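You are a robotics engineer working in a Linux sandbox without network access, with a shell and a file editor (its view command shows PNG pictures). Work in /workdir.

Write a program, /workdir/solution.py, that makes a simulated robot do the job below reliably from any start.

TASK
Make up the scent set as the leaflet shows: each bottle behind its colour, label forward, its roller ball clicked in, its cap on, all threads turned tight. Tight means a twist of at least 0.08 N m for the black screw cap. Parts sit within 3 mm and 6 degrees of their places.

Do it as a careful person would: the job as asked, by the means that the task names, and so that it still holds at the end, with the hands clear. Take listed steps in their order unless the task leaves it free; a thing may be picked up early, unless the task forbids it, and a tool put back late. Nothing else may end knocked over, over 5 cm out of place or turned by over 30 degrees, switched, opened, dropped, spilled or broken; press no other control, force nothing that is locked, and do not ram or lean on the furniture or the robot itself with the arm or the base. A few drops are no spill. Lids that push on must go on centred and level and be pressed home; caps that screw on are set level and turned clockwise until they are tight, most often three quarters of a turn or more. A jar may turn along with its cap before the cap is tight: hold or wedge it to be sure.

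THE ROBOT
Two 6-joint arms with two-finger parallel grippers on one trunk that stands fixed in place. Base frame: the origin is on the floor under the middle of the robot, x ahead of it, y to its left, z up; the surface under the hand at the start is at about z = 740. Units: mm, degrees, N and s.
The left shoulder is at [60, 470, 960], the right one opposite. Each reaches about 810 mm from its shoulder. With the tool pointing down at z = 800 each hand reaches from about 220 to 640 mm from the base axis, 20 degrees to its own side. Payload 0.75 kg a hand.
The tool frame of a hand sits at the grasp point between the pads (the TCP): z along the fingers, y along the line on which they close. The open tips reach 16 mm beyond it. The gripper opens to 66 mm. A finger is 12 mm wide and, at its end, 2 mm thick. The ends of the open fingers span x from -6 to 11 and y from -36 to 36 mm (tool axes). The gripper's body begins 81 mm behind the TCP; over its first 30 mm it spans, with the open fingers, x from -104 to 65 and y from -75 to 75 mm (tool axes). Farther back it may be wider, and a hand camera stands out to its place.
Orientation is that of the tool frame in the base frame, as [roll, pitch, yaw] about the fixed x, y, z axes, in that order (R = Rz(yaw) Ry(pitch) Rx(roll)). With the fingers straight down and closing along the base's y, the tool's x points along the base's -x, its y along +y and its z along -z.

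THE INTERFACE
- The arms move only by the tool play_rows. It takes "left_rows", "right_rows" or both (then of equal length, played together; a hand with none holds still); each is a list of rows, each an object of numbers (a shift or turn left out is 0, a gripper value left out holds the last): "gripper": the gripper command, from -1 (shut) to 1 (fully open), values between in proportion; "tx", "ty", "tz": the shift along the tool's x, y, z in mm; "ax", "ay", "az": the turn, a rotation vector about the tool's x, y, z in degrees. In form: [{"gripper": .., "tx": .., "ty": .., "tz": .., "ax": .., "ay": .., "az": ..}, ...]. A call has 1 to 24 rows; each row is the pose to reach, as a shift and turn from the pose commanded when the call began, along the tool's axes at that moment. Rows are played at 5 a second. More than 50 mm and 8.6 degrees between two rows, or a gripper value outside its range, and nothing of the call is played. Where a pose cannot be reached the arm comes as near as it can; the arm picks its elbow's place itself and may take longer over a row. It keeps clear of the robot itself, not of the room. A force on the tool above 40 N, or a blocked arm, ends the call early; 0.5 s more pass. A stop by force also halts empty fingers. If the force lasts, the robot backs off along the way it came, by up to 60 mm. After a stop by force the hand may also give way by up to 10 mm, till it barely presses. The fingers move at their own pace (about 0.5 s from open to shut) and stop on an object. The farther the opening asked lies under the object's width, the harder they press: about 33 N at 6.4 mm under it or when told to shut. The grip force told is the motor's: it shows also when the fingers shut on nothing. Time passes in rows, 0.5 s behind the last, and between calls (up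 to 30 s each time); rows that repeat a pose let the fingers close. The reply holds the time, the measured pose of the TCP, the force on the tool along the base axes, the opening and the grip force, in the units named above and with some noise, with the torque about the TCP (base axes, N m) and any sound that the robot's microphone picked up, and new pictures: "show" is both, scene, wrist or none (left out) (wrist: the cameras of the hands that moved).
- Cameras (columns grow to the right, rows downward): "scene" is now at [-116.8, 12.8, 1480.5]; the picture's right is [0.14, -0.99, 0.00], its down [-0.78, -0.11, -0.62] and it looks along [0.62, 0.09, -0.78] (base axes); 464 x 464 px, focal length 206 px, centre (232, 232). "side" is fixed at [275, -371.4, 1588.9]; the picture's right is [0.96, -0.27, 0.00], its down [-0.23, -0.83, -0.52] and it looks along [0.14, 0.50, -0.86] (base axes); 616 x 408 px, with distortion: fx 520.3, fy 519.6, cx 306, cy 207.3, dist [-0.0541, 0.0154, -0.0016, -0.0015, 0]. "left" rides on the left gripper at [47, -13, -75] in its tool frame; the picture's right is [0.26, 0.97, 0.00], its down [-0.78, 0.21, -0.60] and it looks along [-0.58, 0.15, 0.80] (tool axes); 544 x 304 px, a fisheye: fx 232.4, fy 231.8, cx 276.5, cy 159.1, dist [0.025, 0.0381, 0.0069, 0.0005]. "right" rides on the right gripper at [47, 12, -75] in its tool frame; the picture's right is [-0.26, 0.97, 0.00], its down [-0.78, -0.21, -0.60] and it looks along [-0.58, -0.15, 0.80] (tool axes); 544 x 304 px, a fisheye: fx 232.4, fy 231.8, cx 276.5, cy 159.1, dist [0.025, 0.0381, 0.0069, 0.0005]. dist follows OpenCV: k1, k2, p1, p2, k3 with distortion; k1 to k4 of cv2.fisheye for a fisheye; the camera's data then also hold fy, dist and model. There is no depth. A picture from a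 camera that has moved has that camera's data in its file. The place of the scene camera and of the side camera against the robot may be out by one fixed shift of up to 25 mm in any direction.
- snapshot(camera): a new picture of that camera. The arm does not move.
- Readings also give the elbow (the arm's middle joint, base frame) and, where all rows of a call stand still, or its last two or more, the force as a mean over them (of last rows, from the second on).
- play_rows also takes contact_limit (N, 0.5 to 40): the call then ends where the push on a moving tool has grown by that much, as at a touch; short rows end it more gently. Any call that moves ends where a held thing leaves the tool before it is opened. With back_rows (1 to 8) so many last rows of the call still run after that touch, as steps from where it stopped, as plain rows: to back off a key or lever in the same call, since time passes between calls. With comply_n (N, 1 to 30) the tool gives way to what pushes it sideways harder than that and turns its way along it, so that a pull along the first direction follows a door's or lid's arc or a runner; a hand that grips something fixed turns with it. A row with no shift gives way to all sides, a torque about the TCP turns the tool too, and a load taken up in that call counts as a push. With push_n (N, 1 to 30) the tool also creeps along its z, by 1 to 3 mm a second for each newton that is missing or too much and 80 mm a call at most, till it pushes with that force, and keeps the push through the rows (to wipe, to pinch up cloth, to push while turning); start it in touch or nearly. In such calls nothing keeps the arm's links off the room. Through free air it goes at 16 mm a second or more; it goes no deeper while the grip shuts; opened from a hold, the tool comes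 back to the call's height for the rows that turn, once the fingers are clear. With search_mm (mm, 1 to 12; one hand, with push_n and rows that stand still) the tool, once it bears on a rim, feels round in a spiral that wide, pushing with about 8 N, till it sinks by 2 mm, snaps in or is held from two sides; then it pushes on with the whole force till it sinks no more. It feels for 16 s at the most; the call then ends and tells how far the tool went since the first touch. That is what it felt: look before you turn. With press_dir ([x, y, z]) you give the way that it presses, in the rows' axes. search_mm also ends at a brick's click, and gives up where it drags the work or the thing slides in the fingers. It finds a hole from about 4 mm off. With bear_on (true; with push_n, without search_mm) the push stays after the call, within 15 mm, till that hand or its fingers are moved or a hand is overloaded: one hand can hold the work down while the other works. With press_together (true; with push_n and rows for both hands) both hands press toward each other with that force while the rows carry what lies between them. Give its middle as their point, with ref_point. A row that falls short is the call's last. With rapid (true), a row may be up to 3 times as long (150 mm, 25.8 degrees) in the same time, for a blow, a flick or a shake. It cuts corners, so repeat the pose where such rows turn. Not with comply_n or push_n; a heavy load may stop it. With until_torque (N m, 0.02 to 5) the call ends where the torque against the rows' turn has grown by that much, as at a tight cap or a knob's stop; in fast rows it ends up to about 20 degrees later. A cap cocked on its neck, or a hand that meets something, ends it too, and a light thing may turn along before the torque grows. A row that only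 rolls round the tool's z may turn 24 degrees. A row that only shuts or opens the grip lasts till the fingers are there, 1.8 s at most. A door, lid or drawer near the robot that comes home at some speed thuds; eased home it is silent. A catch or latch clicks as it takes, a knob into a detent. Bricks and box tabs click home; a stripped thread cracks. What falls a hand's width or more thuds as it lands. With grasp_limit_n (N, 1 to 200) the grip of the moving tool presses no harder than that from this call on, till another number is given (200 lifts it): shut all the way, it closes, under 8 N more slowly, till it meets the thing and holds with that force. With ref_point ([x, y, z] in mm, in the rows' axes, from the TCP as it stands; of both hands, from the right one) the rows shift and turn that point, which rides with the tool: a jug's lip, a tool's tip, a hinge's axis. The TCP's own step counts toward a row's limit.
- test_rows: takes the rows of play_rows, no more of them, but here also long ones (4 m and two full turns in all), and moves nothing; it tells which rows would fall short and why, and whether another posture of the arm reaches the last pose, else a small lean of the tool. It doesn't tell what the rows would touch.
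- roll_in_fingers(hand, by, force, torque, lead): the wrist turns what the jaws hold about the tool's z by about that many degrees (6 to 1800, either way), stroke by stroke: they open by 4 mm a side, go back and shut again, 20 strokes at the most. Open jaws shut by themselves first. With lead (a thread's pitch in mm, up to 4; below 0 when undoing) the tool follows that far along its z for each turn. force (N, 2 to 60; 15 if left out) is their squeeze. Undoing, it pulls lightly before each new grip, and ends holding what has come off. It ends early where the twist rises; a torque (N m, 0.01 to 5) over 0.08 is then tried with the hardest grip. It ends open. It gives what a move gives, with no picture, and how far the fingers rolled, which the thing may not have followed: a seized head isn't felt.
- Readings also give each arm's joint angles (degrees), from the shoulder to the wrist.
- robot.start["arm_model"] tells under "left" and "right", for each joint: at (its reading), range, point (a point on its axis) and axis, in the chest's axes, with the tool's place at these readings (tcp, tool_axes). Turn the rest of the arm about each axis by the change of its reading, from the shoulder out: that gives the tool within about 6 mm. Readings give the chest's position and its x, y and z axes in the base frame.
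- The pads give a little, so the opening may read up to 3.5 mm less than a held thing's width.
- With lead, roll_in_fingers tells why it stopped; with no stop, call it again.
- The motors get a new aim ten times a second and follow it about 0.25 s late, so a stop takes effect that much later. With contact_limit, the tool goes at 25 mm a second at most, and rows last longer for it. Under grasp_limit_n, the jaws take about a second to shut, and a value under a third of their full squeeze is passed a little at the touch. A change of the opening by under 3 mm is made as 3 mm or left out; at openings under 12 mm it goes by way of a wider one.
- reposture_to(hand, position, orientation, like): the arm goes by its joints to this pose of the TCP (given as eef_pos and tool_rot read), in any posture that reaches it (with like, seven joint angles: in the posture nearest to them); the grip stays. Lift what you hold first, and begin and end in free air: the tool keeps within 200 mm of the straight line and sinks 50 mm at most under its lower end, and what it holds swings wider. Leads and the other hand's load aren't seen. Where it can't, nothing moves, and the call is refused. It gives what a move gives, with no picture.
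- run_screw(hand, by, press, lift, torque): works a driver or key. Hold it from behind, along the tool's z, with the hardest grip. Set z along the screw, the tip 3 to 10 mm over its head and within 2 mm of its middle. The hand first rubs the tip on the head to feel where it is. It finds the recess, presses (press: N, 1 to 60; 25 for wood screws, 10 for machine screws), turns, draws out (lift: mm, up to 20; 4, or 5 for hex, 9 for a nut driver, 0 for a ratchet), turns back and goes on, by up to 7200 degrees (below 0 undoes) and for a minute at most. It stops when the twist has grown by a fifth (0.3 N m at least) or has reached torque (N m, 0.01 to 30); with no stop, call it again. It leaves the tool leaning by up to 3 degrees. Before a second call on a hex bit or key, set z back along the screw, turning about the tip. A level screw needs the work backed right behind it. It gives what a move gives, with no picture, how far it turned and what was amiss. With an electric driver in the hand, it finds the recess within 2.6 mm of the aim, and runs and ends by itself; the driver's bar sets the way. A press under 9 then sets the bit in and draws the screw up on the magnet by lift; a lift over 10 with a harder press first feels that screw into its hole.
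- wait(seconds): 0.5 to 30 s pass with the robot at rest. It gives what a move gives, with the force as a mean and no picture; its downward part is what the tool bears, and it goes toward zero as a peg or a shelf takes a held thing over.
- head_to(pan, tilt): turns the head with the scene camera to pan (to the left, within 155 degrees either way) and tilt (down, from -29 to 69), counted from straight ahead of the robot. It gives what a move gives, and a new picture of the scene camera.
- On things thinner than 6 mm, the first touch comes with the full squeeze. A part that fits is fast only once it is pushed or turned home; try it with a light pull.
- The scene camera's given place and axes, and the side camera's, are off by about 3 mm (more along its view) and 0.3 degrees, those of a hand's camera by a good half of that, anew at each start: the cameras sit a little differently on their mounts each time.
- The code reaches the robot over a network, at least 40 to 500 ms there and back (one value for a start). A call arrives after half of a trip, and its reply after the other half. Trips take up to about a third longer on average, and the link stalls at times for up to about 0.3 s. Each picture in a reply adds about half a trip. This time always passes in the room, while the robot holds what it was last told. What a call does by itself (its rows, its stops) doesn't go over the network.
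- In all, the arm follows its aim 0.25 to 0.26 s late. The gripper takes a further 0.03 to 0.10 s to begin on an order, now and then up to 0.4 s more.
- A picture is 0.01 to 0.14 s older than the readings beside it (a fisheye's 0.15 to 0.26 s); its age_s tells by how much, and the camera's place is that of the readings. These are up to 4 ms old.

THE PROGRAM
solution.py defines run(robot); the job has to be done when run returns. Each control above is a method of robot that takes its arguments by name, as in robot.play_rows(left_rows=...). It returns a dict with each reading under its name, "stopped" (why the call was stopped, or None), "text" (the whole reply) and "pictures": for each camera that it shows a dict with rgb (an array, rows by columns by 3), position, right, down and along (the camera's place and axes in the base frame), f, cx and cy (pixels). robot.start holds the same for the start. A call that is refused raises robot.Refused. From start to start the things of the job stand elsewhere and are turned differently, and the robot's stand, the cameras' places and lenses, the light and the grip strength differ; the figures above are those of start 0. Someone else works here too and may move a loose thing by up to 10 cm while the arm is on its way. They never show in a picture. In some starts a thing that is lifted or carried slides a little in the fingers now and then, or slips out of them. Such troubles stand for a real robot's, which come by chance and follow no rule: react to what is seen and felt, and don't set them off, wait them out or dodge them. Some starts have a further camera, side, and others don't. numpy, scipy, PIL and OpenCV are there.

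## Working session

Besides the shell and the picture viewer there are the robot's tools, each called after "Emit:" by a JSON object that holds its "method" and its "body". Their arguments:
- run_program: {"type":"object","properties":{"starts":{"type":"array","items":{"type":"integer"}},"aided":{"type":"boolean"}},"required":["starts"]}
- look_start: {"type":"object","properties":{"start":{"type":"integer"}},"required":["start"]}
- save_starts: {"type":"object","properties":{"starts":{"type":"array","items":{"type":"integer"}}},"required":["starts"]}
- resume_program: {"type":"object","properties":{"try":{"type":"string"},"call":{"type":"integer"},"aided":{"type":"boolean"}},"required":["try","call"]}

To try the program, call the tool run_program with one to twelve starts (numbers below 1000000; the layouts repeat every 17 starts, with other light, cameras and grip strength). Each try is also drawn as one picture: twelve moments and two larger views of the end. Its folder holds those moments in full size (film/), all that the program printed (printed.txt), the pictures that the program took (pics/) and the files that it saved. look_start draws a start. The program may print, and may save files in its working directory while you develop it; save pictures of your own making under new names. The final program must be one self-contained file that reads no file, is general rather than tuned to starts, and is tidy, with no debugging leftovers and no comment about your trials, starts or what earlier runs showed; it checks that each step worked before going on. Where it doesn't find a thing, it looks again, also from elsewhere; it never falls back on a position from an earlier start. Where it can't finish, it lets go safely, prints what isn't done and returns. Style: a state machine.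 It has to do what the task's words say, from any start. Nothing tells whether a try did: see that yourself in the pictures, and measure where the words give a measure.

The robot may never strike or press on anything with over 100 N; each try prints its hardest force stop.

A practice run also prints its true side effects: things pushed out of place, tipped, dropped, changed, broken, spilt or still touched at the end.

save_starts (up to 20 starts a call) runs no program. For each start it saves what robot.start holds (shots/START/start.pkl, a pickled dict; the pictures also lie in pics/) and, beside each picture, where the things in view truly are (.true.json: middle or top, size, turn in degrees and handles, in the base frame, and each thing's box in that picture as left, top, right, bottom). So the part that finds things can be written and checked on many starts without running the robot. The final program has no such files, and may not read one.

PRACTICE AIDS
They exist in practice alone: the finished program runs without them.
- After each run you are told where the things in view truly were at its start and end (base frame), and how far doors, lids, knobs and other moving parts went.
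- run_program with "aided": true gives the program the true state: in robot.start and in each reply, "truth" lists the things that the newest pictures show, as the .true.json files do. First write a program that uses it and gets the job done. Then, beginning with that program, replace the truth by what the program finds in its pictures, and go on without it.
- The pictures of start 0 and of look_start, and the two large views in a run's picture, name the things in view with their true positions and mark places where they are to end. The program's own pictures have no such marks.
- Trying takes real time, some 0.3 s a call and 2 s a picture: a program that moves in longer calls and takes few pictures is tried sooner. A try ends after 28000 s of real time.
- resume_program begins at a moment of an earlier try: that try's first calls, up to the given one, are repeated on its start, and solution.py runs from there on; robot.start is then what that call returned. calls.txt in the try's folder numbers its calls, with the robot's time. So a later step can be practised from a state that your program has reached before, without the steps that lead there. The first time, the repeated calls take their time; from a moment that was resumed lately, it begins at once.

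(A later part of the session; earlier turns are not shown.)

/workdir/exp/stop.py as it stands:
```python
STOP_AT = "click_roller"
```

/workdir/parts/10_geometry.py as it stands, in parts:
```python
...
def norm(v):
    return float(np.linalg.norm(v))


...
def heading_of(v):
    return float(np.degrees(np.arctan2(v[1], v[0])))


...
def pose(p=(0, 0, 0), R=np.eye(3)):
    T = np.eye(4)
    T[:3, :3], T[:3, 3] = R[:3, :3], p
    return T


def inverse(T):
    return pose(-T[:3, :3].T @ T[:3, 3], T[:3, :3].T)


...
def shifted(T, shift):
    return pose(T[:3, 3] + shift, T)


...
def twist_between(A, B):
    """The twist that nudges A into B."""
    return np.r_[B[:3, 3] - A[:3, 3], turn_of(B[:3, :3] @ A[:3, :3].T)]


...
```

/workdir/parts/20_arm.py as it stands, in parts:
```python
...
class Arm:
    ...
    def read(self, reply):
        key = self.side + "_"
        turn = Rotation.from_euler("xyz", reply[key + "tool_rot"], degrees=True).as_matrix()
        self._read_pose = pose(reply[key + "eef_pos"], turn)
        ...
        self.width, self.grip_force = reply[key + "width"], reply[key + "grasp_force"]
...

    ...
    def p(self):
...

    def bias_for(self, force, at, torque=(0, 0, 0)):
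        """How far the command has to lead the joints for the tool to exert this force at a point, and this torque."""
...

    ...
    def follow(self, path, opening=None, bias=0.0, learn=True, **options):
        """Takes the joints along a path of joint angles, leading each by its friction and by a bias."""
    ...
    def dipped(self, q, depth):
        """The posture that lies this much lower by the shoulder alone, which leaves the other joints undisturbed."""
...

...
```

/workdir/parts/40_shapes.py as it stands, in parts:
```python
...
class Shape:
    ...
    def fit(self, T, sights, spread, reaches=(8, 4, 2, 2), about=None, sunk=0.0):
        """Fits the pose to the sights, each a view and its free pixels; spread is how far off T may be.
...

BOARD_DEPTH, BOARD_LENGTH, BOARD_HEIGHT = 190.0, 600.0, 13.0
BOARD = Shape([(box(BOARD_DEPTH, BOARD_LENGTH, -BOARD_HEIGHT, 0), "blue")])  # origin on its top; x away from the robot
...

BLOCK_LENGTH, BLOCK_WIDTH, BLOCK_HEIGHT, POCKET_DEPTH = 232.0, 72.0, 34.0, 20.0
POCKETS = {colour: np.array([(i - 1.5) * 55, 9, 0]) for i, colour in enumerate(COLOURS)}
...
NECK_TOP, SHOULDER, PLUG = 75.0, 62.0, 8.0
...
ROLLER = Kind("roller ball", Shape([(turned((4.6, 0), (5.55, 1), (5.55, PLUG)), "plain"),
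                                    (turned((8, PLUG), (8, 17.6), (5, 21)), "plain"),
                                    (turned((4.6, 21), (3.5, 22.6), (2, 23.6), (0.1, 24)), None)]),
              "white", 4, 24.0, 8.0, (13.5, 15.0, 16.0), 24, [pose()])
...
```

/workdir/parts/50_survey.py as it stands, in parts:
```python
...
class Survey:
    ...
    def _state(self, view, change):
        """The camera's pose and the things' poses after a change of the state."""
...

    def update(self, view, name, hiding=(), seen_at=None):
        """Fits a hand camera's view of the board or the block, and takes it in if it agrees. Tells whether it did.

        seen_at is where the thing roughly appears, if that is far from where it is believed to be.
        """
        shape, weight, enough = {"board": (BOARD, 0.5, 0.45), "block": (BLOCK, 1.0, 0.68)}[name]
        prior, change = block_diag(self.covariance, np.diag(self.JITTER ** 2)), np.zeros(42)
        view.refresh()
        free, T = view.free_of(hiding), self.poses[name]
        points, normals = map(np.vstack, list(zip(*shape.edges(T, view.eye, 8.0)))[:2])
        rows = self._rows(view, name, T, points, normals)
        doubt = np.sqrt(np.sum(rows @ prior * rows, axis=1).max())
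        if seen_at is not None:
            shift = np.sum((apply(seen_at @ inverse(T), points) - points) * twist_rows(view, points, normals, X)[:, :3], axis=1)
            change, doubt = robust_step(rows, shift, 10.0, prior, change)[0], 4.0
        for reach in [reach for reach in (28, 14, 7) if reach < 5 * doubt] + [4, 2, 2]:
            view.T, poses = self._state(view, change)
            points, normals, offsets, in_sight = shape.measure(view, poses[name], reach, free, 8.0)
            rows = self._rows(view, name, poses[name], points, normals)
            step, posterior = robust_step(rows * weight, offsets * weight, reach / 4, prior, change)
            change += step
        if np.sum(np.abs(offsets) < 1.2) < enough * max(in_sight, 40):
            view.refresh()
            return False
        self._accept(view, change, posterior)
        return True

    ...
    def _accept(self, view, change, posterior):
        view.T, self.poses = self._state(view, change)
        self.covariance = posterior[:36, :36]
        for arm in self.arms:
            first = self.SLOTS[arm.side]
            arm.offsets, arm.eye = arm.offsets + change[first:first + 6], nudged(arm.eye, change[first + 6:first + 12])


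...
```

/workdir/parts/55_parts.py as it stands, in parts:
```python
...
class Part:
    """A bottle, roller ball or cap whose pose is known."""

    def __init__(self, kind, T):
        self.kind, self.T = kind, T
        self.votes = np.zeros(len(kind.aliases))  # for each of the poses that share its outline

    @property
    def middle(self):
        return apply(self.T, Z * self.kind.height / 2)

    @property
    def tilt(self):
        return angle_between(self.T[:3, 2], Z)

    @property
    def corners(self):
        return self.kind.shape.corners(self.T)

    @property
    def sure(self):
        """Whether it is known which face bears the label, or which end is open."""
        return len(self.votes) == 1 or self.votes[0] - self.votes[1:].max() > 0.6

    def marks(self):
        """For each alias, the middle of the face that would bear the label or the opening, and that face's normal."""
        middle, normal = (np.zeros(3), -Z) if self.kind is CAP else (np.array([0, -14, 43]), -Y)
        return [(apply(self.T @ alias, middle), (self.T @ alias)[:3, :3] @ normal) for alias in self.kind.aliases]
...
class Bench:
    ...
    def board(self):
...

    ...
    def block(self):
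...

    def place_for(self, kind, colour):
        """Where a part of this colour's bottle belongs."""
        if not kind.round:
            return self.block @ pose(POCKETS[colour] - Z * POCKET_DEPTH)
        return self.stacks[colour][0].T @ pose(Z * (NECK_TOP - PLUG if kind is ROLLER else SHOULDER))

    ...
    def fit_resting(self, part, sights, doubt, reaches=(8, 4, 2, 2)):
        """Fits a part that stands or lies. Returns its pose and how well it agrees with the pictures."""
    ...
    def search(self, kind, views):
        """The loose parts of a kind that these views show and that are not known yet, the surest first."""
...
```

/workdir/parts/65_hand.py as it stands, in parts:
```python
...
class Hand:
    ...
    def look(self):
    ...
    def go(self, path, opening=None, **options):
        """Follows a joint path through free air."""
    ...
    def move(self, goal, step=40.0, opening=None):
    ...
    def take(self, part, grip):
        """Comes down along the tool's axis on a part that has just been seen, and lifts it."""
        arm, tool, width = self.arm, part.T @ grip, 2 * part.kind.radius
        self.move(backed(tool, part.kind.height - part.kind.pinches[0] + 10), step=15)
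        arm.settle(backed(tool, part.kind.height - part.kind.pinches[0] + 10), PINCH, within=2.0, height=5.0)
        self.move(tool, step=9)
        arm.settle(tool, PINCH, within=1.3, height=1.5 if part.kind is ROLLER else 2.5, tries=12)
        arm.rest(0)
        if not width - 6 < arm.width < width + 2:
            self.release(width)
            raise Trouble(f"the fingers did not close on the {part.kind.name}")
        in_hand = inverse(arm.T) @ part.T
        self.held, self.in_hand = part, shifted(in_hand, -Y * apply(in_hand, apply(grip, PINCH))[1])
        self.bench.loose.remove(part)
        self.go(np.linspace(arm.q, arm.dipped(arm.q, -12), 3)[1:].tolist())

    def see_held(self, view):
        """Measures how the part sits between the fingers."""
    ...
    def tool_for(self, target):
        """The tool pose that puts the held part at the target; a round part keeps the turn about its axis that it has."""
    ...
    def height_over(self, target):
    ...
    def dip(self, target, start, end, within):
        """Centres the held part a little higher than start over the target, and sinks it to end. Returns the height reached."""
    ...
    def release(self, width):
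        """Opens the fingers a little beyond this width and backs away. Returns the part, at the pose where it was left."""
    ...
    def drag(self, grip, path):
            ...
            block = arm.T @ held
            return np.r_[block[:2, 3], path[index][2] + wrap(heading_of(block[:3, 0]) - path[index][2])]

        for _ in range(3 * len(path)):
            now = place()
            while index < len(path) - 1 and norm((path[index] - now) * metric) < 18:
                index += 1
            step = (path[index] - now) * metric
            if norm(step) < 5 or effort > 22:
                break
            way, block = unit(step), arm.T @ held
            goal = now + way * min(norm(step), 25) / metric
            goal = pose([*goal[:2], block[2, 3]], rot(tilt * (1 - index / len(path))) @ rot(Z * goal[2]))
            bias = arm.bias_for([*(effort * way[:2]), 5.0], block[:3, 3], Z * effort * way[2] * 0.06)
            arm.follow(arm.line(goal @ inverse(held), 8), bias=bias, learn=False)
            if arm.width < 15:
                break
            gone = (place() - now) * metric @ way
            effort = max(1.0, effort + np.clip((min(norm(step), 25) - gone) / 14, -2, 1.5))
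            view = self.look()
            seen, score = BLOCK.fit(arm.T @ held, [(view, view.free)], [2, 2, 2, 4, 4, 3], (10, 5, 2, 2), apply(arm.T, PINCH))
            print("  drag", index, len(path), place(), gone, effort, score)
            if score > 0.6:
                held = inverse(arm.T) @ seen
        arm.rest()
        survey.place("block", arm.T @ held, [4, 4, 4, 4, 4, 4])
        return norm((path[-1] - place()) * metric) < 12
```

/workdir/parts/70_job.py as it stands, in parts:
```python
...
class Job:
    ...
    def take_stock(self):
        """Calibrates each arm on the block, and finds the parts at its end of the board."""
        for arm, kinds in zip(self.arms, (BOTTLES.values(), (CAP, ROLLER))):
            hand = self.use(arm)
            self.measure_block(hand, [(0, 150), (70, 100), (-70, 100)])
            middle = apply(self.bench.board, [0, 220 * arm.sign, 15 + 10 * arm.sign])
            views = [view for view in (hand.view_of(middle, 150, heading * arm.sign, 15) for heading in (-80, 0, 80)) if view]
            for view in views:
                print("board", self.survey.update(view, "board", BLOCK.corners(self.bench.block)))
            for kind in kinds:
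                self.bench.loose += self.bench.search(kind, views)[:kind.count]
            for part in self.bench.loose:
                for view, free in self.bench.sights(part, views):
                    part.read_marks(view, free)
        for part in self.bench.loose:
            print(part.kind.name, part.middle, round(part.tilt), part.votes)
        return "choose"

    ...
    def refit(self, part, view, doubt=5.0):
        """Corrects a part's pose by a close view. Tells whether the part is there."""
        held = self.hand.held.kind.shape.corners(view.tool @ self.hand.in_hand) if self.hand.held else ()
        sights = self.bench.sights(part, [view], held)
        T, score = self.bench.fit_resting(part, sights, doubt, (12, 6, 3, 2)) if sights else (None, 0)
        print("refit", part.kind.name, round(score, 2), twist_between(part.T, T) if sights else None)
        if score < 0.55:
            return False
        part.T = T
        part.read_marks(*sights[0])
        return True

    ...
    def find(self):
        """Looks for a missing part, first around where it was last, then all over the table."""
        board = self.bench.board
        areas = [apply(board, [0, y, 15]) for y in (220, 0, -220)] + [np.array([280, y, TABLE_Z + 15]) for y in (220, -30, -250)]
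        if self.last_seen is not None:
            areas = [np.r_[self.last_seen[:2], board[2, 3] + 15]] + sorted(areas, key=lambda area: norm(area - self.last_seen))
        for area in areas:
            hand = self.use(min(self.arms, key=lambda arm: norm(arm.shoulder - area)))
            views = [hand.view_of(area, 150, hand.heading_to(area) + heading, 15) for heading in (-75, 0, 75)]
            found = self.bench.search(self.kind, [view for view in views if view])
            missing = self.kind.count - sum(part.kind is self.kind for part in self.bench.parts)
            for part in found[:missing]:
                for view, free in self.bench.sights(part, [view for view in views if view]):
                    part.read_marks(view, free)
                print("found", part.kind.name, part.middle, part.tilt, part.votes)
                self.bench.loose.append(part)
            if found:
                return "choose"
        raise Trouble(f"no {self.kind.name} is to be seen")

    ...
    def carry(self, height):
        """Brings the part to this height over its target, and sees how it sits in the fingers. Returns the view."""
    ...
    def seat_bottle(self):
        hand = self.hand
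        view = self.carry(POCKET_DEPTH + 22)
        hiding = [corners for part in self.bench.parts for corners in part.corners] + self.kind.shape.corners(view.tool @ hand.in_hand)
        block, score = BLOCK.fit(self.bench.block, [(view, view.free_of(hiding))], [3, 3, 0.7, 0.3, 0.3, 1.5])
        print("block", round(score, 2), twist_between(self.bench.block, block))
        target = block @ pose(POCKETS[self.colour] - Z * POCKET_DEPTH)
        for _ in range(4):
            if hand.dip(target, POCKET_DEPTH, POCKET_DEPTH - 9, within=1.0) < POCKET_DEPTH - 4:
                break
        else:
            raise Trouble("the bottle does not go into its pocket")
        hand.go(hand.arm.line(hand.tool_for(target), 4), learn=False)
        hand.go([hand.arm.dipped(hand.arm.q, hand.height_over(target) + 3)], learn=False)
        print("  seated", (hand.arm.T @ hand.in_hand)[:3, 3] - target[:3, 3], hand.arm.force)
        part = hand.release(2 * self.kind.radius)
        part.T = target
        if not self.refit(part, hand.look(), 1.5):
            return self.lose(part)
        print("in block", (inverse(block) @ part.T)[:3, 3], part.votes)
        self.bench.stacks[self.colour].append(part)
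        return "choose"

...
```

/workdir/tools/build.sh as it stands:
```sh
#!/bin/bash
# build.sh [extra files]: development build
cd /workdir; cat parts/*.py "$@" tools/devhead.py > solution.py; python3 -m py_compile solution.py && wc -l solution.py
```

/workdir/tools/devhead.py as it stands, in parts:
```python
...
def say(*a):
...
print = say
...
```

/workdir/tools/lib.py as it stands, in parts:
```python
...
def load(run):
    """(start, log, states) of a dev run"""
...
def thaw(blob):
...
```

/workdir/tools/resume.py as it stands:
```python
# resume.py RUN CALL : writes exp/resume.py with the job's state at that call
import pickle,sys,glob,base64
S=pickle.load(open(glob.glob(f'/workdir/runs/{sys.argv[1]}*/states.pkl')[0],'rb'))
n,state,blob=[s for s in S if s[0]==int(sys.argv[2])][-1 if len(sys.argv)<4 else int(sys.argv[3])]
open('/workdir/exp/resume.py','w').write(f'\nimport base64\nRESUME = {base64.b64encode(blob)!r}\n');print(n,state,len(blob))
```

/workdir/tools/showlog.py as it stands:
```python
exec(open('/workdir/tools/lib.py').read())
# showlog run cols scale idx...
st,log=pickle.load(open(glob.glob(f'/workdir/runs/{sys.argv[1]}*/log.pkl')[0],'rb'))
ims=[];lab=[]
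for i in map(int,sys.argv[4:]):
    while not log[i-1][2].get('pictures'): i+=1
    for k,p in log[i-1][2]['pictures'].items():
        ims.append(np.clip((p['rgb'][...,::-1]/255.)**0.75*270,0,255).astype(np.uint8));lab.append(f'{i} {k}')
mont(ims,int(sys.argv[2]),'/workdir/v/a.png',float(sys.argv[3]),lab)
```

```bash
cd /workdir && sed -n '/== fetch/,$p' runs/016_start0/out.txt | grep -v "== choose" | cut -c1-150; echo; sed -n '/== fetch/,$p' runs/016_start1/out.txt | grep -v "== " | cut -c1-150
```

```text
[101] == fetch pink t=150
[103] refit pink bottle 0.85 [-3.28 -9.94  0.86 -0.   -0.   -0.65]
[108] took pink bottle 26.8 [19.19  0.39 55.25] [19.71  0.   55.02]
[108] == seat_bottle pink t=161
[113] held 0.84 [ 1.26 -0.55 -0.47  1.07  0.91  0.14]
[113] block 0.96 [-0.93  0.23 -0.22  0.08 -0.01 -0.3 ]
[122]   above [-1.28  0.12  1.23]
[123]   dipped [-1.22  2.06 11.91] [-4.3 12.2  1.7]
[125]   seated [-1.09  0.54 -1.31] [-1.2  3.3  4.5]
[129] refit pink bottle 0.87 [-0.86  1.82 -1.75 -0.    0.    1.25]
[129] in block [-80.69   9.91 -21.73] [ 0.64 -3.    0.   -0.84]
[129] == fetch green t=193
[131] refit green bottle 0.09 [ 0.11 -0.9   0.05 -0.    0.   -1.7 ]
[131] == find green t=197
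[137] found green bottle [498.44 268.08 791.29] 0.0 [ 0.85 -1.   -1.    0.  ]
[137] == fetch green t=208
[139] refit green bottle 0.99 [-1.08  0.05  0.13  0.   -0.   -0.74]
[144] took green bottle 26.8 [ 9.62  0.2  58.18] [10.56  0.   57.99]
[144] == seat_bottle green t=220
[147] held 0.95 [ 0.45 -0.14 -0.54  0.22 -0.39  0.18]
[147] block 0.92 [-0.6   0.23 -0.11  0.    0.03  0.03]
[155]   above [ 0.02  0.73 -1.67]
[156]   dipped [ 1.04 -1.69 20.76] [-1.9  6.7 12. ]
[164]   above [-0.03 -0.02  1.3 ]
[165]   dipped [-1.05  1.36 12.26] [-4.1 10.9  3.5]
[167]   seated [-0.77  1.1  -3.29] [-6.8 16.6  3.5]
[171] refit green bottle 0.87 [-0.57  1.57 -1.63 -0.   -0.    0.9 ]
[171] in block [-25.93   9.59 -21.62] [ 0.85 -2.56 -1.    0.  ]
[171] == fetch purple t=260
[173] refit purple bottle 0.27 [-3.17 -2.6  -0.19 -0.   -0.   -1.5 ]
[173] == find purple t=264
[179] found purple bottle [402.86 269.76 791.33] 0.0 [ 0.   -1.   -1.   -0.97]
[179] == fetch purple t=273
[181] refit purple bottle 0.74 [-0.42  1.07  0.2   0.   -0.    1.45]
[185] took purple bottle 26.8 [ 0.5   0.41 59.64] [ 1.  0. 59.]
[185] == seat_bottle purple t=285
[187] held 0.9 [ 0.86 -0.29 -0.33  0.49  0.35 -0.08]
[187] block 0.91 [ 0.04  0.01  0.11 -0.14 -0.02 -0.08]
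[195]   above [0.62 0.35 0.49]
[196]   dipped [-1.03  1.16 12.35] [-4.4  8.7  3.4]
[198]   seated [-0.5   0.93 -2.19] [-2.3  4.6  3.1]
[202] refit purple bottle 0.87 [-0.57  1.56 -1.27 -0.    0.    2.01]
[202] in block [ 29.06   9.6  -21.26] [ 0.   -1.   -1.   -0.97]
[202] == fetch orange t=311
[205] refit orange bottle 0.3 [-4.74  4.24 -0.02  0.    0.    2.33]
[205] == find orange t=319
[212] found orange bottle [507.83 329.64 790.85] 0.0 [ 1.   -0.95  0.   -1.  ]
[212] == fetch orange t=334
[214] refit orange bottle 0.99 [-1.08  0.8  -0.43  0.   -0.    0.99]
[220] took orange bottle 26.8 [ 0.95 -0.34 58.89] [ 1.  0. 59.]
[220] == seat_bottle orange t=347
[223] held 0.98 [ 0.56 -0.62 -0.84  0.83  0.04 -0.61]
[223] block 0.91 [ 0.39 -0.53  0.59 -0.21 -0.05 -0.17]
[228]   above [-0.27  0.64 -0.45]
[229]   dipped [-1.36  1.71 13.43] [ 0.4 -0.1  5.2]
[231]   seated [-1.05  1.49 -3.35] [ 0.5 -2.2  3.4]
[235] refit orange bottle 0.92 [-0.64  1.2  -1.2  -0.   -0.    1.45]
[235] in block [ 83.7    9.67 -21.18] [ 1.   -1.49  0.   -1.  ]
[235] == fetch pink t=371
[238] refit roller ball 0.75 [-3.62 -1.82 -0.43  0.   -0.    0.  ]
[244] took roller ball 14.4 [ 0.11 -0.03 26.46] [ 1.  -0.  26.5]

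[68] refit pink bottle 0.96 [ 0.05 -1.13 -0.13 -0.   -0.    0.54]
[73] took pink bottle 27.0 [18.46 -0.11 54.14] [19.71  0.   55.02]
[78] held 0.8 [-0.77 -0.35 -0.03  0.6   0.34  0.8 ]
[78] block 0.83 [ 0.91  0.03 -0.25  0.09 -0.03 -0.17]
[81]   above [-0.53  0.53 -0.63]
[82]   dipped [-1.27  1.35 14.12] [0.3 0.  3.9]
[84]   seated [-1.27  1.26 -1.21] [-3.8 10.5  2.6]
[88] refit pink bottle 0.8 [-1.32  2.48 -2.54 -0.   -0.   -1.22]
[88] in block [-80.06  10.4  -22.53] [ 1.59 -3.    0.   -0.75]
[91] refit green bottle 0.97 [-2.28 -2.1   0.94  0.   -0.    3.05]
[97] took green bottle 27.0 [-0.24  0.42 58.66] [ 1.  0. 59.]
[100] held 0.94 [-0.31 -0.1  -0.55  0.09  0.2   0.13]
[100] block 0.9 [ 0.41 -0.31 -0.14 -0.01  0.01  0.07]
[101]   above [0.91 0.17 0.18]
[102]   dipped [ 0.18 -0.16 15.37] [ 0.8 -2.5  4.2]
[104]   seated [ 0.09  0.94 -1.65] [-6.4 15.1  2.2]
[108] refit green bottle 0.89 [-0.73  1.35 -1.8  -0.   -0.    0.18]
[108] in block [-26.16   9.77 -21.8 ] [ 1.   -0.64  0.   -1.  ]
[111] refit purple bottle 0.93 [-1.35 -2.22  1.25 -0.   -0.    2.55]
[117] took purple bottle 27.0 [ 2.08 -0.58 58.21] [ 1.  0. 59.]
[120] held 0.75 [-1.47 -0.03 -0.38  0.19 -0.62  0.2 ]
[120] block 0.85 [ 0.15  0.76 -0.02 -0.18 -0.03 -0.14]
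[122]   above [ 0.59 -0.79 -1.61]
[123]   dipped [-0.48 -1.36 15.45] [-5.4 11.9  1. ]
[125]   seated [-0.67 -1.35  1.46] [-5.4 13.5  1.4]
[129] refit purple bottle 0.9 [-0.68  0.18 -1.11  0.   -0.    0.74]
[129] in block [ 27.66   9.68 -21.12] [ 0.63 -0.71  0.   -1.  ]
[132] refit orange bottle 1.0 [-2.64 -2.05  1.02  0.   -0.    0.79]
[138] took orange bottle 27.0 [-0.08 -0.09 59.44] [ 1.  0. 59.]
[142] held 0.96 [-0.03 -0.48 -0.75  0.48  0.03  0.13]
[142] block 0.86 [ 0.17 -0.3   0.33 -0.14 -0.04 -0.19]
[143]   above [-0.37 -0.68  0.31]
[144]   dipped [-1.04  0.68 14.29] [-3.5  7.6  2.7]
[146]   seated [-0.59  0.76  0.11] [-4.2  8.   2.6]
[150] refit orange bottle 0.97 [-0.92  1.62 -1.54 -0.   -0.    0.36]
[150] in block [ 84.1    9.97 -21.53] [ 1.74 -1.    0.   -0.63]
[153] refit roller ball 0.84 [-0.45 -0.21 -0.33  0.   -0.   -0.  ]
[159] took roller ball 14.3 [ 1.1  -0.09 25.05] [ 1.  -0.  26.5]
```

```bash
cd /workdir && sed -n '/== slide/,/== fetch/p' runs/016_start0/out.txt | cut -c1-150; sed -n '/== slide/,/== fetch/p' runs/016_start1/out.txt | cut -c1-150
```

```text
[28] == slide_block None t=59
[31] hover True
[36] width 25.4 [ 0.29 -2.34 -1.08  0.17  0.19  0.05]
[38]   drag 1 23 [421.06  95.75  20.35] 24.77 2.6 0.82
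[40]   drag 4 23 [398.58  85.87  31.1 ] 25.91 2.49 0.88
[42]   drag 7 23 [377.21  75.78  41.91] 25.78 2.43 0.91
[44]   drag 9 23 [360.72  68.21  50.83] 20.28 2.43 0.87
[46]   drag 11 23 [342.31  51.79  56.9 ] 25.16 2.08 0.88
[48]   drag 14 23 [318.1   29.51  65.71] 33.59 1.47 0.96
[49] STOPPED play_rows stopped in row 4 (left hand): the held thing left the tool; the commanded pose is now the measured one
[50] arrived False
[55] match 0.54 [12.5  25.    0.    2.31  0.41 -6.02]
[55] block 1 [ 1.01  0.21 -0.29 -3.78  1.25  1.15] [311.37  18.15 783.09]
[57] block 2 [ 1.02  0.13 -0.15 -3.83  1.14  1.21] [311.43  18.03 782.51]
[57] == choose None t=102
[57] == slide_block None t=102
[59] hover True
[63] width 25.4 [ 0.21 -0.09 -1.07  0.2   0.14 -0.31]
[65]   drag 1 7 [269.58 -10.99  72.84] 49.6 1.08 0.89
[67]   drag 1 7 [295.8    0.26  73.49] 29.15 1.0 0.92
[69]   drag 3 7 [273.54 -16.85  77.55] 28.31 1.0 0.9
[71]   drag 6 7 [260.37 -26.12  89.77] 20.21 1.0 0.81
[73]   drag 6 7 [276.88 -19.56  90.1 ] 17.9 1.0 0.84
[75]   drag 6 7 [255.76 -28.57  89.19] 23.23 1.0 0.83
[77]   drag 6 7 [276.49 -20.07  90.36] 22.36 1.0 0.83
[79]   drag 6 7 [255.89 -27.73  89.13] 21.96 1.0 0.82
[81]   drag 6 7 [276.2  -20.27  90.39] 21.84 1.0 0.83
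[83]   drag 6 7 [255.75 -28.23  89.02] 21.88 1.0 0.81
[85]   drag 6 7 [274.87 -19.87  90.42] 20.58 1.0 0.83
[87]   drag 6 7 [255.29 -28.82  89.05] 21.61 1.0 0.81
[89]   drag 6 7 [275.33 -21.2   90.1 ] 21.65 1.0 0.82
[91]   drag 6 7 [256.2  -29.98  89.24] 21.03 1.0 0.74
[93]   drag 6 7 [267.58 -24.34  88.93] 12.25 1.0 0.81
[94] arrived True
[99] match 0.74 [ 2.5   0.    0.   -0.52  0.27  0.  ]
[99] block 1 [ 1.06  0.11 -0.1  -3.87  1.12  1.28] [269.02 -23.51 775.72]
[101] block 2 [ 1.07  0.1  -0.08 -3.93  1.1   1.33] [268.96 -23.64 775.42]
[101] == choose None t=150
[101] == fetch pink t=150
[28] == slide_block None t=54
[31] hover True
[36] width 25.5 [-1.54  0.77 -1.   -0.13  0.19 -0.18]
[38]   drag 1 24 [456.42  79.04 149.96] 28.73 2.53 0.94
[40]   drag 4 24 [428.66  69.94 141.89] 29.23 2.22 0.94
[42]   drag 7 24 [406.17  64.21 135.31] 24.22 2.28 0.95
[44]   drag 9 24 [378.24  54.88 128.86] 29.88 1.93 0.87
[46]   drag 11 24 [355.16  44.93 122.02] 25.94 1.36 0.87
[48]   drag 14 24 [335.03  28.1  114.88] 27.16 1.11 0.89
[50]   drag 17 24 [306.23   9.68 106.46] 34.9 1.0 0.94
[52]   drag 20 24 [293.37   0.85 100.28] 16.4 1.58 0.9
[54]   drag 22 24 [264.45 -19.8   93.37] 34.61 1.0 0.94
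[56]   drag 23 24 [261.92 -25.51  89.5 ] 7.69 1.0 0.95
[57] arrived True
[62] match 0.76 [ 0.    0.    0.   -0.38 -1.94 -0.01]
[62] block 1 [-0.14  0.02 -0.06 -1.83 -0.4  -0.17] [261.5  -23.61 775.34]
[64] block 2 [-0.14  0.01 -0.04 -1.84 -0.42 -0.14] [261.64 -24.   775.09]
[64] == choose None t=100
[64] == examine pink t=100
[66] refit pink bottle 0.97 [-1.52 -2.63  1.69 -0.   -0.    0.35]
[66] examine [ 1.59 -1.    0.   -0.75]
[66] == fetch pink t=103
```

```bash
cd /workdir && python3 - <<'E'
def sub(p,*pairs):
    s=open(p).read()
    for a,b in pairs:
        assert a in s,(p,a)
        s=s.replace(a,b)
    open(p,'w').write(s)
sub('parts/40_shapes.py',("190.0, 600.0, 13.0","190.0, 600.0, 12.0"),("232.0, 72.0, 34.0, 20.0","232.0, 72.0, 34.0, 24.0"))
sub('parts/50_survey.py',("        view.T, self.poses = self._state(view, change)\n        self.covariance","        view.T, poses = self._state(view, change)\n        self.poses.update(poses)\n        self.covariance"))
sub('parts/55_parts.py',('''    """A bottle, roller ball or cap whose pose is known."""

    def __init__(self, kind, T):
        self.kind, self.T = kind, T
''','''    """A bottle, roller ball or cap whose pose is known. It moves with the estimate of the thing that it is tied to."""

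    def __init__(self, kind, T):
        self.kind, self._local, self._poses, self._base = kind, T, {"room": pose()}, "room"
'''),('''    @property
    def middle(self):''','''    @property
    def T(self):
        return self._poses[self._base] @ self._local

    @T.setter
    def T(self, T):
        self._local = inverse(self._poses[self._base]) @ T

    def tie_to(self, poses, name):
        self._local, self._poses, self._base = inverse(poses[name]) @ self.T, poses, name

    @property
    def middle(self):'''),('''    def place_for(''','''    def add(self, part, colour=None):
        """Takes note of a part that lies loose, or that is in its place for this colour."""
        part.tie_to(self.survey.poses, "block" if colour else "board")
        (self.stacks[colour] if colour else self.loose).append(part)

    def place_for('''))
sub('parts/70_job.py',("                self.bench.loose += self.bench.search(kind, views)[:kind.count]\n","                for part in self.bench.search(kind, views)[:kind.count]:\n                    self.bench.add(part)\n"),
("self.bench.loose.append(part)","self.bench.add(part)"),("self.bench.stacks[self.colour].append(part)","self.bench.add(part, self.colour)"),
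('''        T, score = self.bench.fit_resting(part, sights, doubt, (12, 6, 3, 2)) if sights else (None, 0)
''','''        T, score = None, 0.0
        for shift in (0, X, -X, Y, -Y) if sights else ():
            guess = Part(part.kind, shifted(part.T, 1.5 * doubt * shift))
            T, score = max((T, score), self.bench.fit_resting(guess, sights, doubt, (12, 6, 3, 2)), key=lambda fit: fit[1])
            if score > 0.75:
                break
'''),("twist_between(part.T, T) if sights else None","twist_between(part.T, T) if score else None"))
sub('parts/65_hand.py',("self.go(np.linspace(arm.q, arm.dipped(arm.q, -12), 3)[1:].tolist())","self.move(shifted(arm.T, Z * 25), step=8)"),
("norm(step) < 5 or effort > 22","norm(step) < 8 or effort > 15"),
("            bias = arm.bias_for([*(effort * way[:2]), 5.0], block[:3, 3], Z * effort * way[2] * 0.06)\n","            pull = effort * way * min(1, norm(step) / 20)\n            bias = arm.bias_for([*pull[:2], 0], block[:3, 3], Z * pull[2] * 0.06)\n"),
("effort = max(1.0, effort + np.clip((min(norm(step), 25) - gone) / 14, -2, 1.5))","effort = max(0.0, effort + np.clip((min(norm(step), 25) - gone) / 12, -2, 1.5))"))
E
cat > tools/sub.py <<'E'
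def sub(p,*pairs):
    s=open(p).read()
    for a,b in pairs:
        assert a in s,(p,a)
        s=s.replace(a,b)
    open(p,'w').write(s)
def between(p,a,b,new):
    s=open(p).read();i=s.index(a);j=s.index(b,i+1) if b else len(s)
    open(p,'w').write(s[:i]+new+s[j:])
E
tools/build.sh exp/stop.py
```

```text
1772 solution.py
```

Emit:
{"method": "run_program", "body": {"starts": [1], "aided": true}}

```text
start 1: the program ran to its end; ended at 365 s after 233 calls; force stops 0; side effects: scent roller1 is still touched; picture: runs/017_start1/film.png
truly, at the start (base frame, mm): marble tester block middle [476.0, 85.0, 769.0], turned 153.0 degrees; pink scent bottle middle [474.0, 265.0, 790.0], turned -101.0 degrees; green scent bottle middle [558.0, 184.0, 790.0], turned -89.0 degrees; purple scent bottle middle [468.0, 190.0, 790.0], turned -85.0 degrees; orange scent bottle middle [564.0, 259.0, 790.0], turned -98.0 degrees; roller ball middle [421.0, -162.0, 768.0], turned -94.0 degrees; black screw cap middle [407.0, -226.0, 769.0], turned -94.0 degrees; roller ball middle [465.0, -165.0, 768.0], turned -94.0 degrees; black screw cap middle [456.0, -242.0, 769.0], turned -94.0 degrees; roller ball middle [509.0, -169.0, 768.0], turned -94.0 degrees; black screw cap middle [507.0, -234.0, 769.0], turned -94.0 degrees; roller ball middle [553.0, -172.0, 768.0], turned -94.0 degrees; black screw cap middle [556.0, -249.0, 769.0], turned -94.0 degrees; blue work board middle [500.0, 13.0, 752.0], turned -94.0 degrees
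truly, at the end (base frame, mm): marble tester block middle [251.0, -28.0, 757.0], turned 92.0 degrees; pink scent bottle middle [246.0, -112.0, 788.0], turned 91.0 degrees; green scent bottle middle [243.0, -56.0, 788.0], turned 92.0 degrees; purple scent bottle middle [242.0, -2.0, 788.0], turned 92.0 degrees; orange scent bottle middle [240.0, 54.0, 788.0], turned 91.0 degrees; roller ball middle [423.0, -162.0, 768.0], turned -94.0 degrees; black screw cap middle [409.0, -227.0, 769.0], turned -94.0 degrees; roller ball middle [466.0, -167.0, 789.0], turned -92.0 degrees; black screw cap middle [458.0, -242.0, 769.0], turned -94.0 degrees; roller ball middle [511.0, -169.0, 768.0], turned -94.0 degrees; black screw cap middle [509.0, -234.0, 769.0], turned -94.0 degrees; roller ball middle [554.0, -172.0, 768.0], turned -94.0 degrees; black screw cap middle [558.0, -249.0, 769.0], turned -94.0 degrees; blue work board middle [502.0, 13.0, 752.0], turned -94.0 degrees; scent set leaflet middle [714.0, -73.0, 873.0], turned -95.0 degrees; white washing tub middle [691.0, -458.0, 775.0], turned 86.0 degrees
```

```bash
cd /workdir && sed -n '/== slide/,$p' runs/017_start1/out.txt | grep -E "drag|in block|took|Troub|STOP|seated" | cut -c1-150; python3 -c "
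import pickle;print([s[:2] for s in pickle.load(open('runs/017_start1/states.pkl','rb'))][-4:])"
```

```text
[38]   drag 1 24 [461.43  82.46 150.37] 23.21 2.9 0.91
[40]   drag 3 24 [443.77  76.03 145.2 ] 18.78 3.02 0.92
[42]   drag 5 24 [424.    69.53 139.88] 21.45 3.15 0.91
[44]   drag 7 24 [395.86  56.52 133.53] 31.21 2.48 0.35
[46]   drag 10 24 [373.93  52.29 126.57] 23.42 2.59 0.87
[48]   drag 12 24 [352.63  41.51 120.42] 25.58 2.42 0.83
[50]   drag 15 24 [332.82  26.14 114.12] 22.97 2.58 0.81
[52]   drag 17 24 [306.92   9.27 107.02] 32.44 1.96 0.78
[54]   drag 20 24 [302.92   0.65 101.62] 13.15 2.95 0.8
[54] Trouble in slide_block: the left arm cannot make a straight move
[107]   drag 2 9 [313.17  -1.83 109.62] 25.4 2.48 0.86
[109]   drag 5 9 [306.92  -4.8  103.82] 9.61 3.76 0.88
[111]   drag 5 9 [295.84 -10.2  102.18] 14.06 4.2 0.93
[113]   drag 7 9 [280.4  -18.69  97.48] 19.38 4.66 0.94
[115]   drag 8 9 [262.44 -26.28  92.83] 22.79 4.61 0.93
[132] took pink bottle 27.0 [19.04 -0.07 53.78] [19.71  0.   55.02]
[141]   seated [-0.4   0.25  0.59] [-6.3 17.3  7.7]
[145] in block [-82.86   9.3  -23.22] [ 0.6  -3.    0.   -0.76]
[153] took green bottle 27.0 [10.7  -0.08 60.11] [10.56  0.   57.99]
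[161]   seated [-1.18  0.79  0.13] [-7.  18.2  5.2]
[165] in block [-27.04   9.49 -23.74] [ 2.54 -0.62  0.   -1.  ]
[174] took purple bottle 27.0 [ 0.46  0.11 59.33] [ 1.  0. 59.]
[184]   seated [-0.42 -0.39  1.7 ] [-5.1 13.2  7. ]
[188] in block [ 26.8    9.   -23.29] [ 0.64 -0.71  0.   -1.  ]
[196] took orange bottle 27.0 [ 0.41 -0.12 59.07] [ 1.  0. 59.]
[211]   seated [-0.5  -0.35  0.9 ] [-5.1 10.4  5. ]
[215] in block [ 82.11   9.55 -22.9 ] [ 1.76 -1.    0.   -0.63]
[233] took roller ball 14.3 [ 0.62  0.06 25.9 ] [ 1.  -0.  26.5]
[(218, 'find'), (224, 'choose'), (224, 'fetch'), (233, 'click_roller')]
```

```bash
cd /workdir && sed -n '/^\[5[0-9]\]/,/^\[106\]/p' runs/017_start1/out.txt | head -24| cut -c1-150; sed -n '/^\[215\]/,$p' runs/017_start1/out.txt | cut -c1-150; python3 tools/calls.py 017 51 58 | cut -c1-170; python3 tools/showlog.py 017 2 1.2 218 44
```

```text
[50]   drag 15 24 [332.82  26.14 114.12] 22.97 2.58 0.81
[52]   drag 17 24 [306.92   9.27 107.02] 32.44 1.96 0.78
[54]   drag 20 24 [302.92   0.65 101.62] 13.15 2.95 0.8
[54] Trouble in slide_block: the left arm cannot make a straight move
[54] == recover None t=87
[54] == choose None t=87
[54] == slide_block None t=87
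[56] hover False
[60] width 0.0 [ 1.08 -0.52  1.34 -0.3  -0.21  0.1 ]
[62] arrived False
[67] match -0.0 [-62.5  -80.     0.     1.32  -0.49 -11.99]
[67] block 0 [-0.08  0.14 -0.04 -1.93 -0.7  -0.23] [440.74  66.47 779.01]
[69] match 0.02 [-80.   -80.     0.     1.32  -0.49 -11.99]
[69] block 0 [-0.08  0.14 -0.04 -1.93 -0.7  -0.23] [440.74  66.47 779.01]
[69] == choose None t=108
[69] == slide_block None t=108
[71] hover False
[75] width 0.0 [ 2.18 -2.41  2.62 -0.36 -0.26  0.04]
[77] arrived False
[82] match 0.07 [-77.5  -32.5    0.     2.44  -2.63 -12.  ]
[82] block 0 [-0.08  0.14 -0.04 -1.93 -0.7  -0.23] [401.94  39.75 776.7 ]
[84] match 0.06 [-75.   -45.     0.     2.57  -2.49  -6.  ]
[84] block 0 [-0.08  0.14 -0.04 -1.93 -0.7  -0.23] [401.94  39.75 776.7 ]
[84] == choose None t=133
[215] refit orange bottle 0.99 [-0.54 -0.4   1.1  -0.   -0.   -0.96]
[215] in block [ 82.11   9.55 -22.9 ] [ 1.76 -1.    0.   -0.63]
[215] == choose orange t=331
[215] == fetch pink t=331
[218] refit roller ball 0.22 [-10.76  -2.07   0.01  -0.     0.     0.  ]
[218] == find pink t=338
[224] found roller ball [ 482.28 -159.57  766.72] 0.0 [0.]
[224] == choose pink t=347
[224] == fetch pink t=347
[226] refit roller ball 1.0 [-2.55 -1.38 -0.18 -0.   -0.    0.  ]
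[233] took roller ball 14.3 [ 0.62  0.06 25.9 ] [ 1.  -0.  26.5]
51 l 4 [-21.5   6.5   3.8] -> [294.8   6.2 765.1] q [  55.    64.1   42.3   20.6   93.7 -113.6] w 28.6 F [-6. 15. -2.] M [-0.22 -0.16  0.25] 
52 snapshot
53 l 4 [-16.    9.   16.8] -> [287.7  -1.6 764.3] q [  56.7   71.    29.    19.6  102.5 -115.9] w 28.6 F [-4. 20.  5.] M [-0.14 -0.12  0.28] 
54 snapshot
55 l 11 [ 154.5 -103.8 -156.8] -> [477.6  81.1 827.2] q [ 43.5  52.3  48.6  -1.3  78.4 -72.1] w 36.7 F [ 21. -19.  -2.] M [0.08 0.26 0.  ] 
56 snapshot
57 l 2 [-2.1 -3.2 45.9] -> [477.4  78.  797.4] q [ 43.8  54.5  50.1  -1.6  74.4 -72.1] w 36.7 F [-6.  8.  4.] M [0.12 0.24 0.01] 
58 l 2 [ 1.7  3.9 -9.1] -> [477.9  77.8 797.6] q [ 43.8  54.5  50.1  -1.6  74.3 -72.2] w 36.7 F [-9.  7.  0.] M [0.15 0.02 0.  ] 
```

View /workdir/v/a.png

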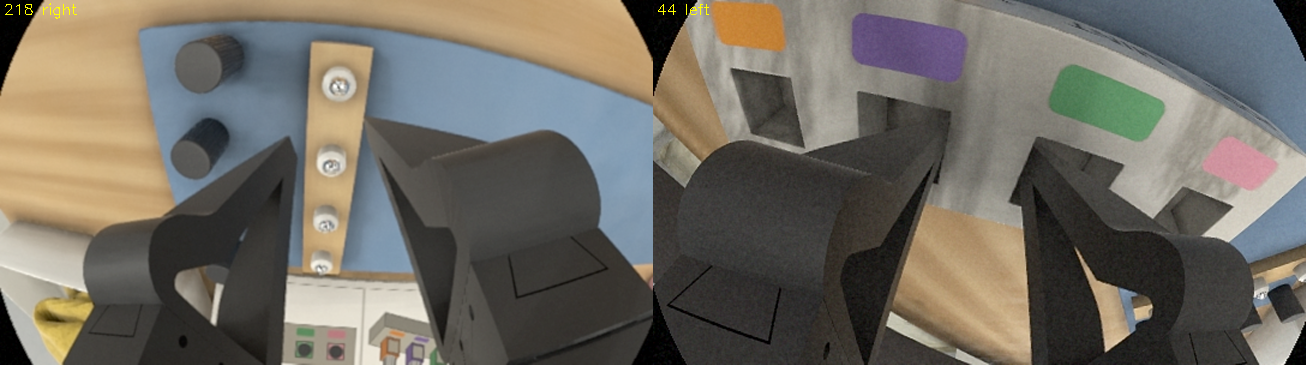

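```bash
cd /workdir && cat > tools/drift.py <<'E'
exec(open('/workdir/tools/lib.py').read())
st,log,S=load(sys.argv[1]);last=None
for n,state,blob in S:
    j=thaw(blob)
    if 'board' not in j.survey.poses: continue
    r=np.r_[j.bench.board[:3,3],heading_of(j.bench.board[:3,0]),j.bench.block[:3,3],heading_of(j.bench.block[:3,0]),j.arms[0].offsets,j.arms[1].offsets]
    if last is None or abs(r-last).max()>.01: print(n,state,r[:4].round(1),r[4:8].round(1),r[8:14],r[14:],[p.middle.round() for p in j.bench.loose if p.kind is ROLLER][:1])
    last=r
E
python3 tools/drift.py 017; python3 tools/drift.py 016_start0
```

```text
3 take_stock [516.  16. 752.  -4.] [494.  90. 786. 155.] [0. 0. 0. 0. 0. 0.] [0. 0. 0. 0. 0. 0.] []
28 choose [509.6  16.2 752.   -3.8] [483.4  88.5 785.6 153.8] [-0.07  0.13 -0.03 -1.94 -0.71 -0.23] [ 0.71 -0.06 -0.13 -0.88 -2.9   2.97] [array([ 431., -158.,  768.])]
54 recover [509.7  16.2 752.   -3.8] [483.6  88.9 785.7 153.8] [-0.08  0.14 -0.04 -1.93 -0.7  -0.23] [ 0.71 -0.06 -0.13 -0.89 -2.92  2.96] [array([ 431., -158.,  768.])]
69 choose [509.7  16.2 752.   -3.8] [440.7  66.5 779.  147.2] [-0.08  0.14 -0.04 -1.93 -0.7  -0.23] [ 0.71 -0.06 -0.13 -0.89 -2.92  2.96] [array([ 431., -158.,  768.])]
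84 choose [509.7  16.2 752.   -3.8] [401.9  39.7 776.7 139.7] [-0.08  0.14 -0.04 -1.93 -0.7  -0.23] [ 0.71 -0.06 -0.13 -0.89 -2.92  2.96] [array([ 431., -158.,  768.])]
99 choose [521.5  17.8 752.   -3. ] [337.6   8.5 773.4 110.2] [-0.39  0.31 -0.3  -2.13 -0.79 -0.27] [ 0.59  0.42 -0.95 -1.02 -3.01  2.58] [array([ 445., -158.,  768.])]
123 choose [525.8  13.3 752.   -2.7] [263.1 -28.  773.3  92.5] [-0.37  0.29 -0.26 -2.15 -0.78 -0.2 ] [ 0.6   0.41 -0.93 -1.01 -3.    2.57] [array([ 451., -163.,  768.])]
3 take_stock [480.  94. 753.   2.] [450. 126. 787.  15.] [0. 0. 0. 0. 0. 0.] [0. 0. 0. 0. 0. 0.] []Traceback (most recent call last):
  File "/workdir/tools/drift.py", line 7, in <module>
    if last is None or abs(r-last).max()>.01: print(n,state,r[:4].round(1),r[4:8].round(1),r[8:14],r[14:],[p.middle.round() for p in j.bench.loose if p.kind is ROLLER][:1])
                                                                                                           ^^^^^^^^
  File "/workdir/parts/55_parts.py", line 23, in middle
    return apply(self.T, Z * self.kind.height / 2)
                 ^^^^^^
  File "/workdir/parts/55_parts.py", line 12, in T
    return self._poses[self._base] @ self._local
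           ^^^^^^^^^^^
AttributeError: 'Part' object has no attribute '_poses'
```

```bash
cd /workdir && python3 tools/resume.py 017 233 && cat > exp/e8.py <<'E'

def truth_of(robot, name, near):
    ts = [t for t in robot.last.get("truth") or [] if name in t["name"] and "centre" in t]
    return min(ts, key=lambda t: norm(np.array(t["centre"]) - near)) if ts else None

def experiment(job, robot):
    hand = job.hand; arm = hand.arm; bottle = job.bench.stacks[job.colour][0]
    view = job.carry(PLUG + 32)
    job.refit(bottle, view, 4)
    target = job.bench.place_for(ROLLER, job.colour)
    hand.move(shifted(hand.tool_for(target), Z * (PLUG + 20)), 10)
    view = hand.look(); job.refit(bottle, view, 1.5); b = hand.in_hand; say(hand.see_held(view), twist_between(b, hand.in_hand))
    target = job.bench.place_for(ROLLER, job.colour)
    h = hand.dip(target, PLUG, PLUG - 7, 0.6)
    hand.look(); say(truth_of(robot, "roller", target[:3, 3]), truth_of(robot, "pink", target[:3, 3]))
    foot = (arm.T @ hand.in_hand)[:3, 3]; q0 = arm.q
    for f in (3, 6, 10, 14, 18, 22, 26, 30):
        d = arm.follow([arm.dipped(arm.q, max(hand.height_over(target), 0.5))], bias=arm.bias_for(-Z * f, foot), learn=False)
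        say(f, (arm.T @ hand.in_hand)[:3, 3] - target[:3, 3], arm.force, arm.q - q0, d["text"].split("\n")[0][:100], [l for l in d["text"].split("\n") if "sound" in l or "click" in l])
        if d["stopped"]: break
    say([k for k in d])
    hand.look(); say(truth_of(robot, "roller", target[:3, 3]))
    part = hand.release(16); hand.look(); say(truth_of(robot, "roller", target[:3, 3]))
E
tools/build.sh exp/resume.py exp/e8.py
```

```text
233 click_roller 19485
1797 solution.py
```

Emit:
{"method": "resume_program", "body": {"try": "017_start1", "call": 233, "aided": true}}

```text
start 1: the program ran to its end; ended at 394 s after 25 calls; force stops 1, the hardest at 40 N; side effects: none; picture: runs/018_start1/film.png
truly, at the start (base frame, mm): marble tester block middle [476.0, 85.0, 769.0], turned 153.0 degrees; pink scent bottle middle [474.0, 265.0, 790.0], turned -101.0 degrees; green scent bottle middle [558.0, 184.0, 790.0], turned -89.0 degrees; purple scent bottle middle [468.0, 190.0, 790.0], turned -85.0 degrees; orange scent bottle middle [564.0, 259.0, 790.0], turned -98.0 degrees; roller ball middle [421.0, -162.0, 768.0], turned -94.0 degrees; black screw cap middle [407.0, -226.0, 769.0], turned -94.0 degrees; roller ball middle [465.0, -165.0, 768.0], turned -94.0 degrees; black screw cap middle [456.0, -242.0, 769.0], turned -94.0 degrees; roller ball middle [509.0, -169.0, 768.0], turned -94.0 degrees; black screw cap middle [507.0, -234.0, 769.0], turned -94.0 degrees; roller ball middle [553.0, -172.0, 768.0], turned -94.0 degrees; black screw cap middle [556.0, -249.0, 769.0], turned -94.0 degrees; blue work board middle [500.0, 13.0, 752.0], turned -94.0 degrees
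truly, at the end (base frame, mm): marble tester block middle [251.0, -28.0, 757.0], turned 92.0 degrees; pink scent bottle middle [245.0, -111.0, 788.0], turned 92.0 degrees; green scent bottle middle [243.0, -56.0, 788.0], turned 92.0 degrees; purple scent bottle middle [242.0, -2.0, 788.0], turned 92.0 degrees; orange scent bottle middle [240.0, 54.0, 788.0], turned 91.0 degrees; roller ball middle [423.0, -162.0, 768.0], turned -94.0 degrees; black screw cap middle [409.0, -227.0, 769.0], turned -94.0 degrees; roller ball middle [245.0, -111.0, 829.0], turned 0.0 degrees; black screw cap middle [458.0, -242.0, 769.0], turned -94.0 degrees; roller ball middle [511.0, -169.0, 768.0], turned -94.0 degrees; black screw cap middle [509.0, -234.0, 769.0], turned -94.0 degrees; roller ball middle [554.0, -172.0, 768.0], turned -94.0 degrees; black screw cap middle [558.0, -249.0, 769.0], turned -94.0 degrees; blue work board middle [502.0, 13.0, 752.0], turned -94.0 degrees; towel middle [712.0, 434.0, 766.0], its own corners [[710.0, 341.0, 743.0], [773.0, 424.0, 743.0], [772.0, 542.0, 743.0], [653.0, 361.0, 773.0]], 20% lying open
```

```bash
cd /workdir && cat runs/018*/out.txt | cut -c1-420
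```

```text
[0] resumed in click_roller 364.7
[3] held 0.65 [-0.82 -0.11 -0.04  0.05 -0.62 -0.04]
[3] refit pink bottle 0.94 [-0.42  3.67 -0.45 -0.    0.   -1.71]
[5] refit pink bottle 0.52 [-0.51 -0.15  0.05  0.    0.   -5.82]
[5] 0.71 [-0.22 -0.15  0.02  0.08 -0.76 -0.03]
[13]   above [-0.17  0.14  0.3 ]
[14]   dipped [-0.71 -1.14  0.54] [0.4 0.3 4.1]
[15] {'name': 'roller ball', 'centre': [245.0, -113.0, 832.0], 'size': [16.0, 16.0, 24.0], 'yaw': 0.0, 'tilt': 1, 'foot_top_z': [820.0, 845.0]} {'name': 'pink scent bottle', 'centre': [245.0, -112.0, 788.0], 'size': [28.0, 28.0, 75.0], 'yaw': 92.0, 'tilt': 2, 'foot_top_z': [750.0, 826.0]}
[16] 3 [-0.91 -0.78 -1.36] [-2.2 -5.7  8.4] [ 0.03  0.18  0.14  0.04 -0.41  0.  ] time: 385.1 []
[17] 6 [-0.7  -0.09 -1.92] [-0.4 -1.1 17.3] [ 0.02  0.23  0.17  0.11 -0.69 -0.05] time: 386.2 []
[18] 10 [-0.2   0.56 -3.11] [-0.9 -1.8 24.3] [-0.02  0.42  0.12  0.15 -0.92 -0.02] time: 387.2 []
[19] 14 [ 0.23  1.04 -3.28] [-3.  -4.1 32.5] [-0.07  0.42  0.16  0.22 -1.15 -0.11] time: 388.3 []
[20] STOPPED play_rows stopped in row 2 (right hand): the force on the tool passed its limit at 40 N (the readings are from after the stop); the commanded pose is now the measured one
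[20] 18 [-0.    1.58 -3.27] [0.4 1.1 1.7] [-0.08  0.44  0.13  0.37 -1.2  -0.19] time: 389.4 []
[20] ['stopped', 'text', 'time', 'left_eef_pos', 'left_tool_rot', 'left_wrist_force', 'left_wrist_torque', 'left_width', 'left_grasp_force', 'left_joint angles', 'left_elbow', 'right_eef_pos', 'right_tool_rot', 'right_wrist_force', 'right_wrist_torque', 'right_width', 'right_grasp_force', 'right_joint angles', 'right_elbow', "right joints allow a turn about the tool's z of", 'chest position', 'chest axes', 'head pan,
[21] {'name': 'roller ball', 'centre': [246.0, -111.0, 829.0], 'size': [16.0, 16.0, 24.0], 'yaw': 0.0, 'tilt': 1, 'foot_top_z': [817.0, 841.0]}
[25] {'name': 'roller ball', 'centre': [245.0, -111.0, 829.0], 'size': [16.0, 16.0, 24.0], 'yaw': 0.0, 'tilt': 0, 'foot_top_z': [817.0, 841.0]}
```

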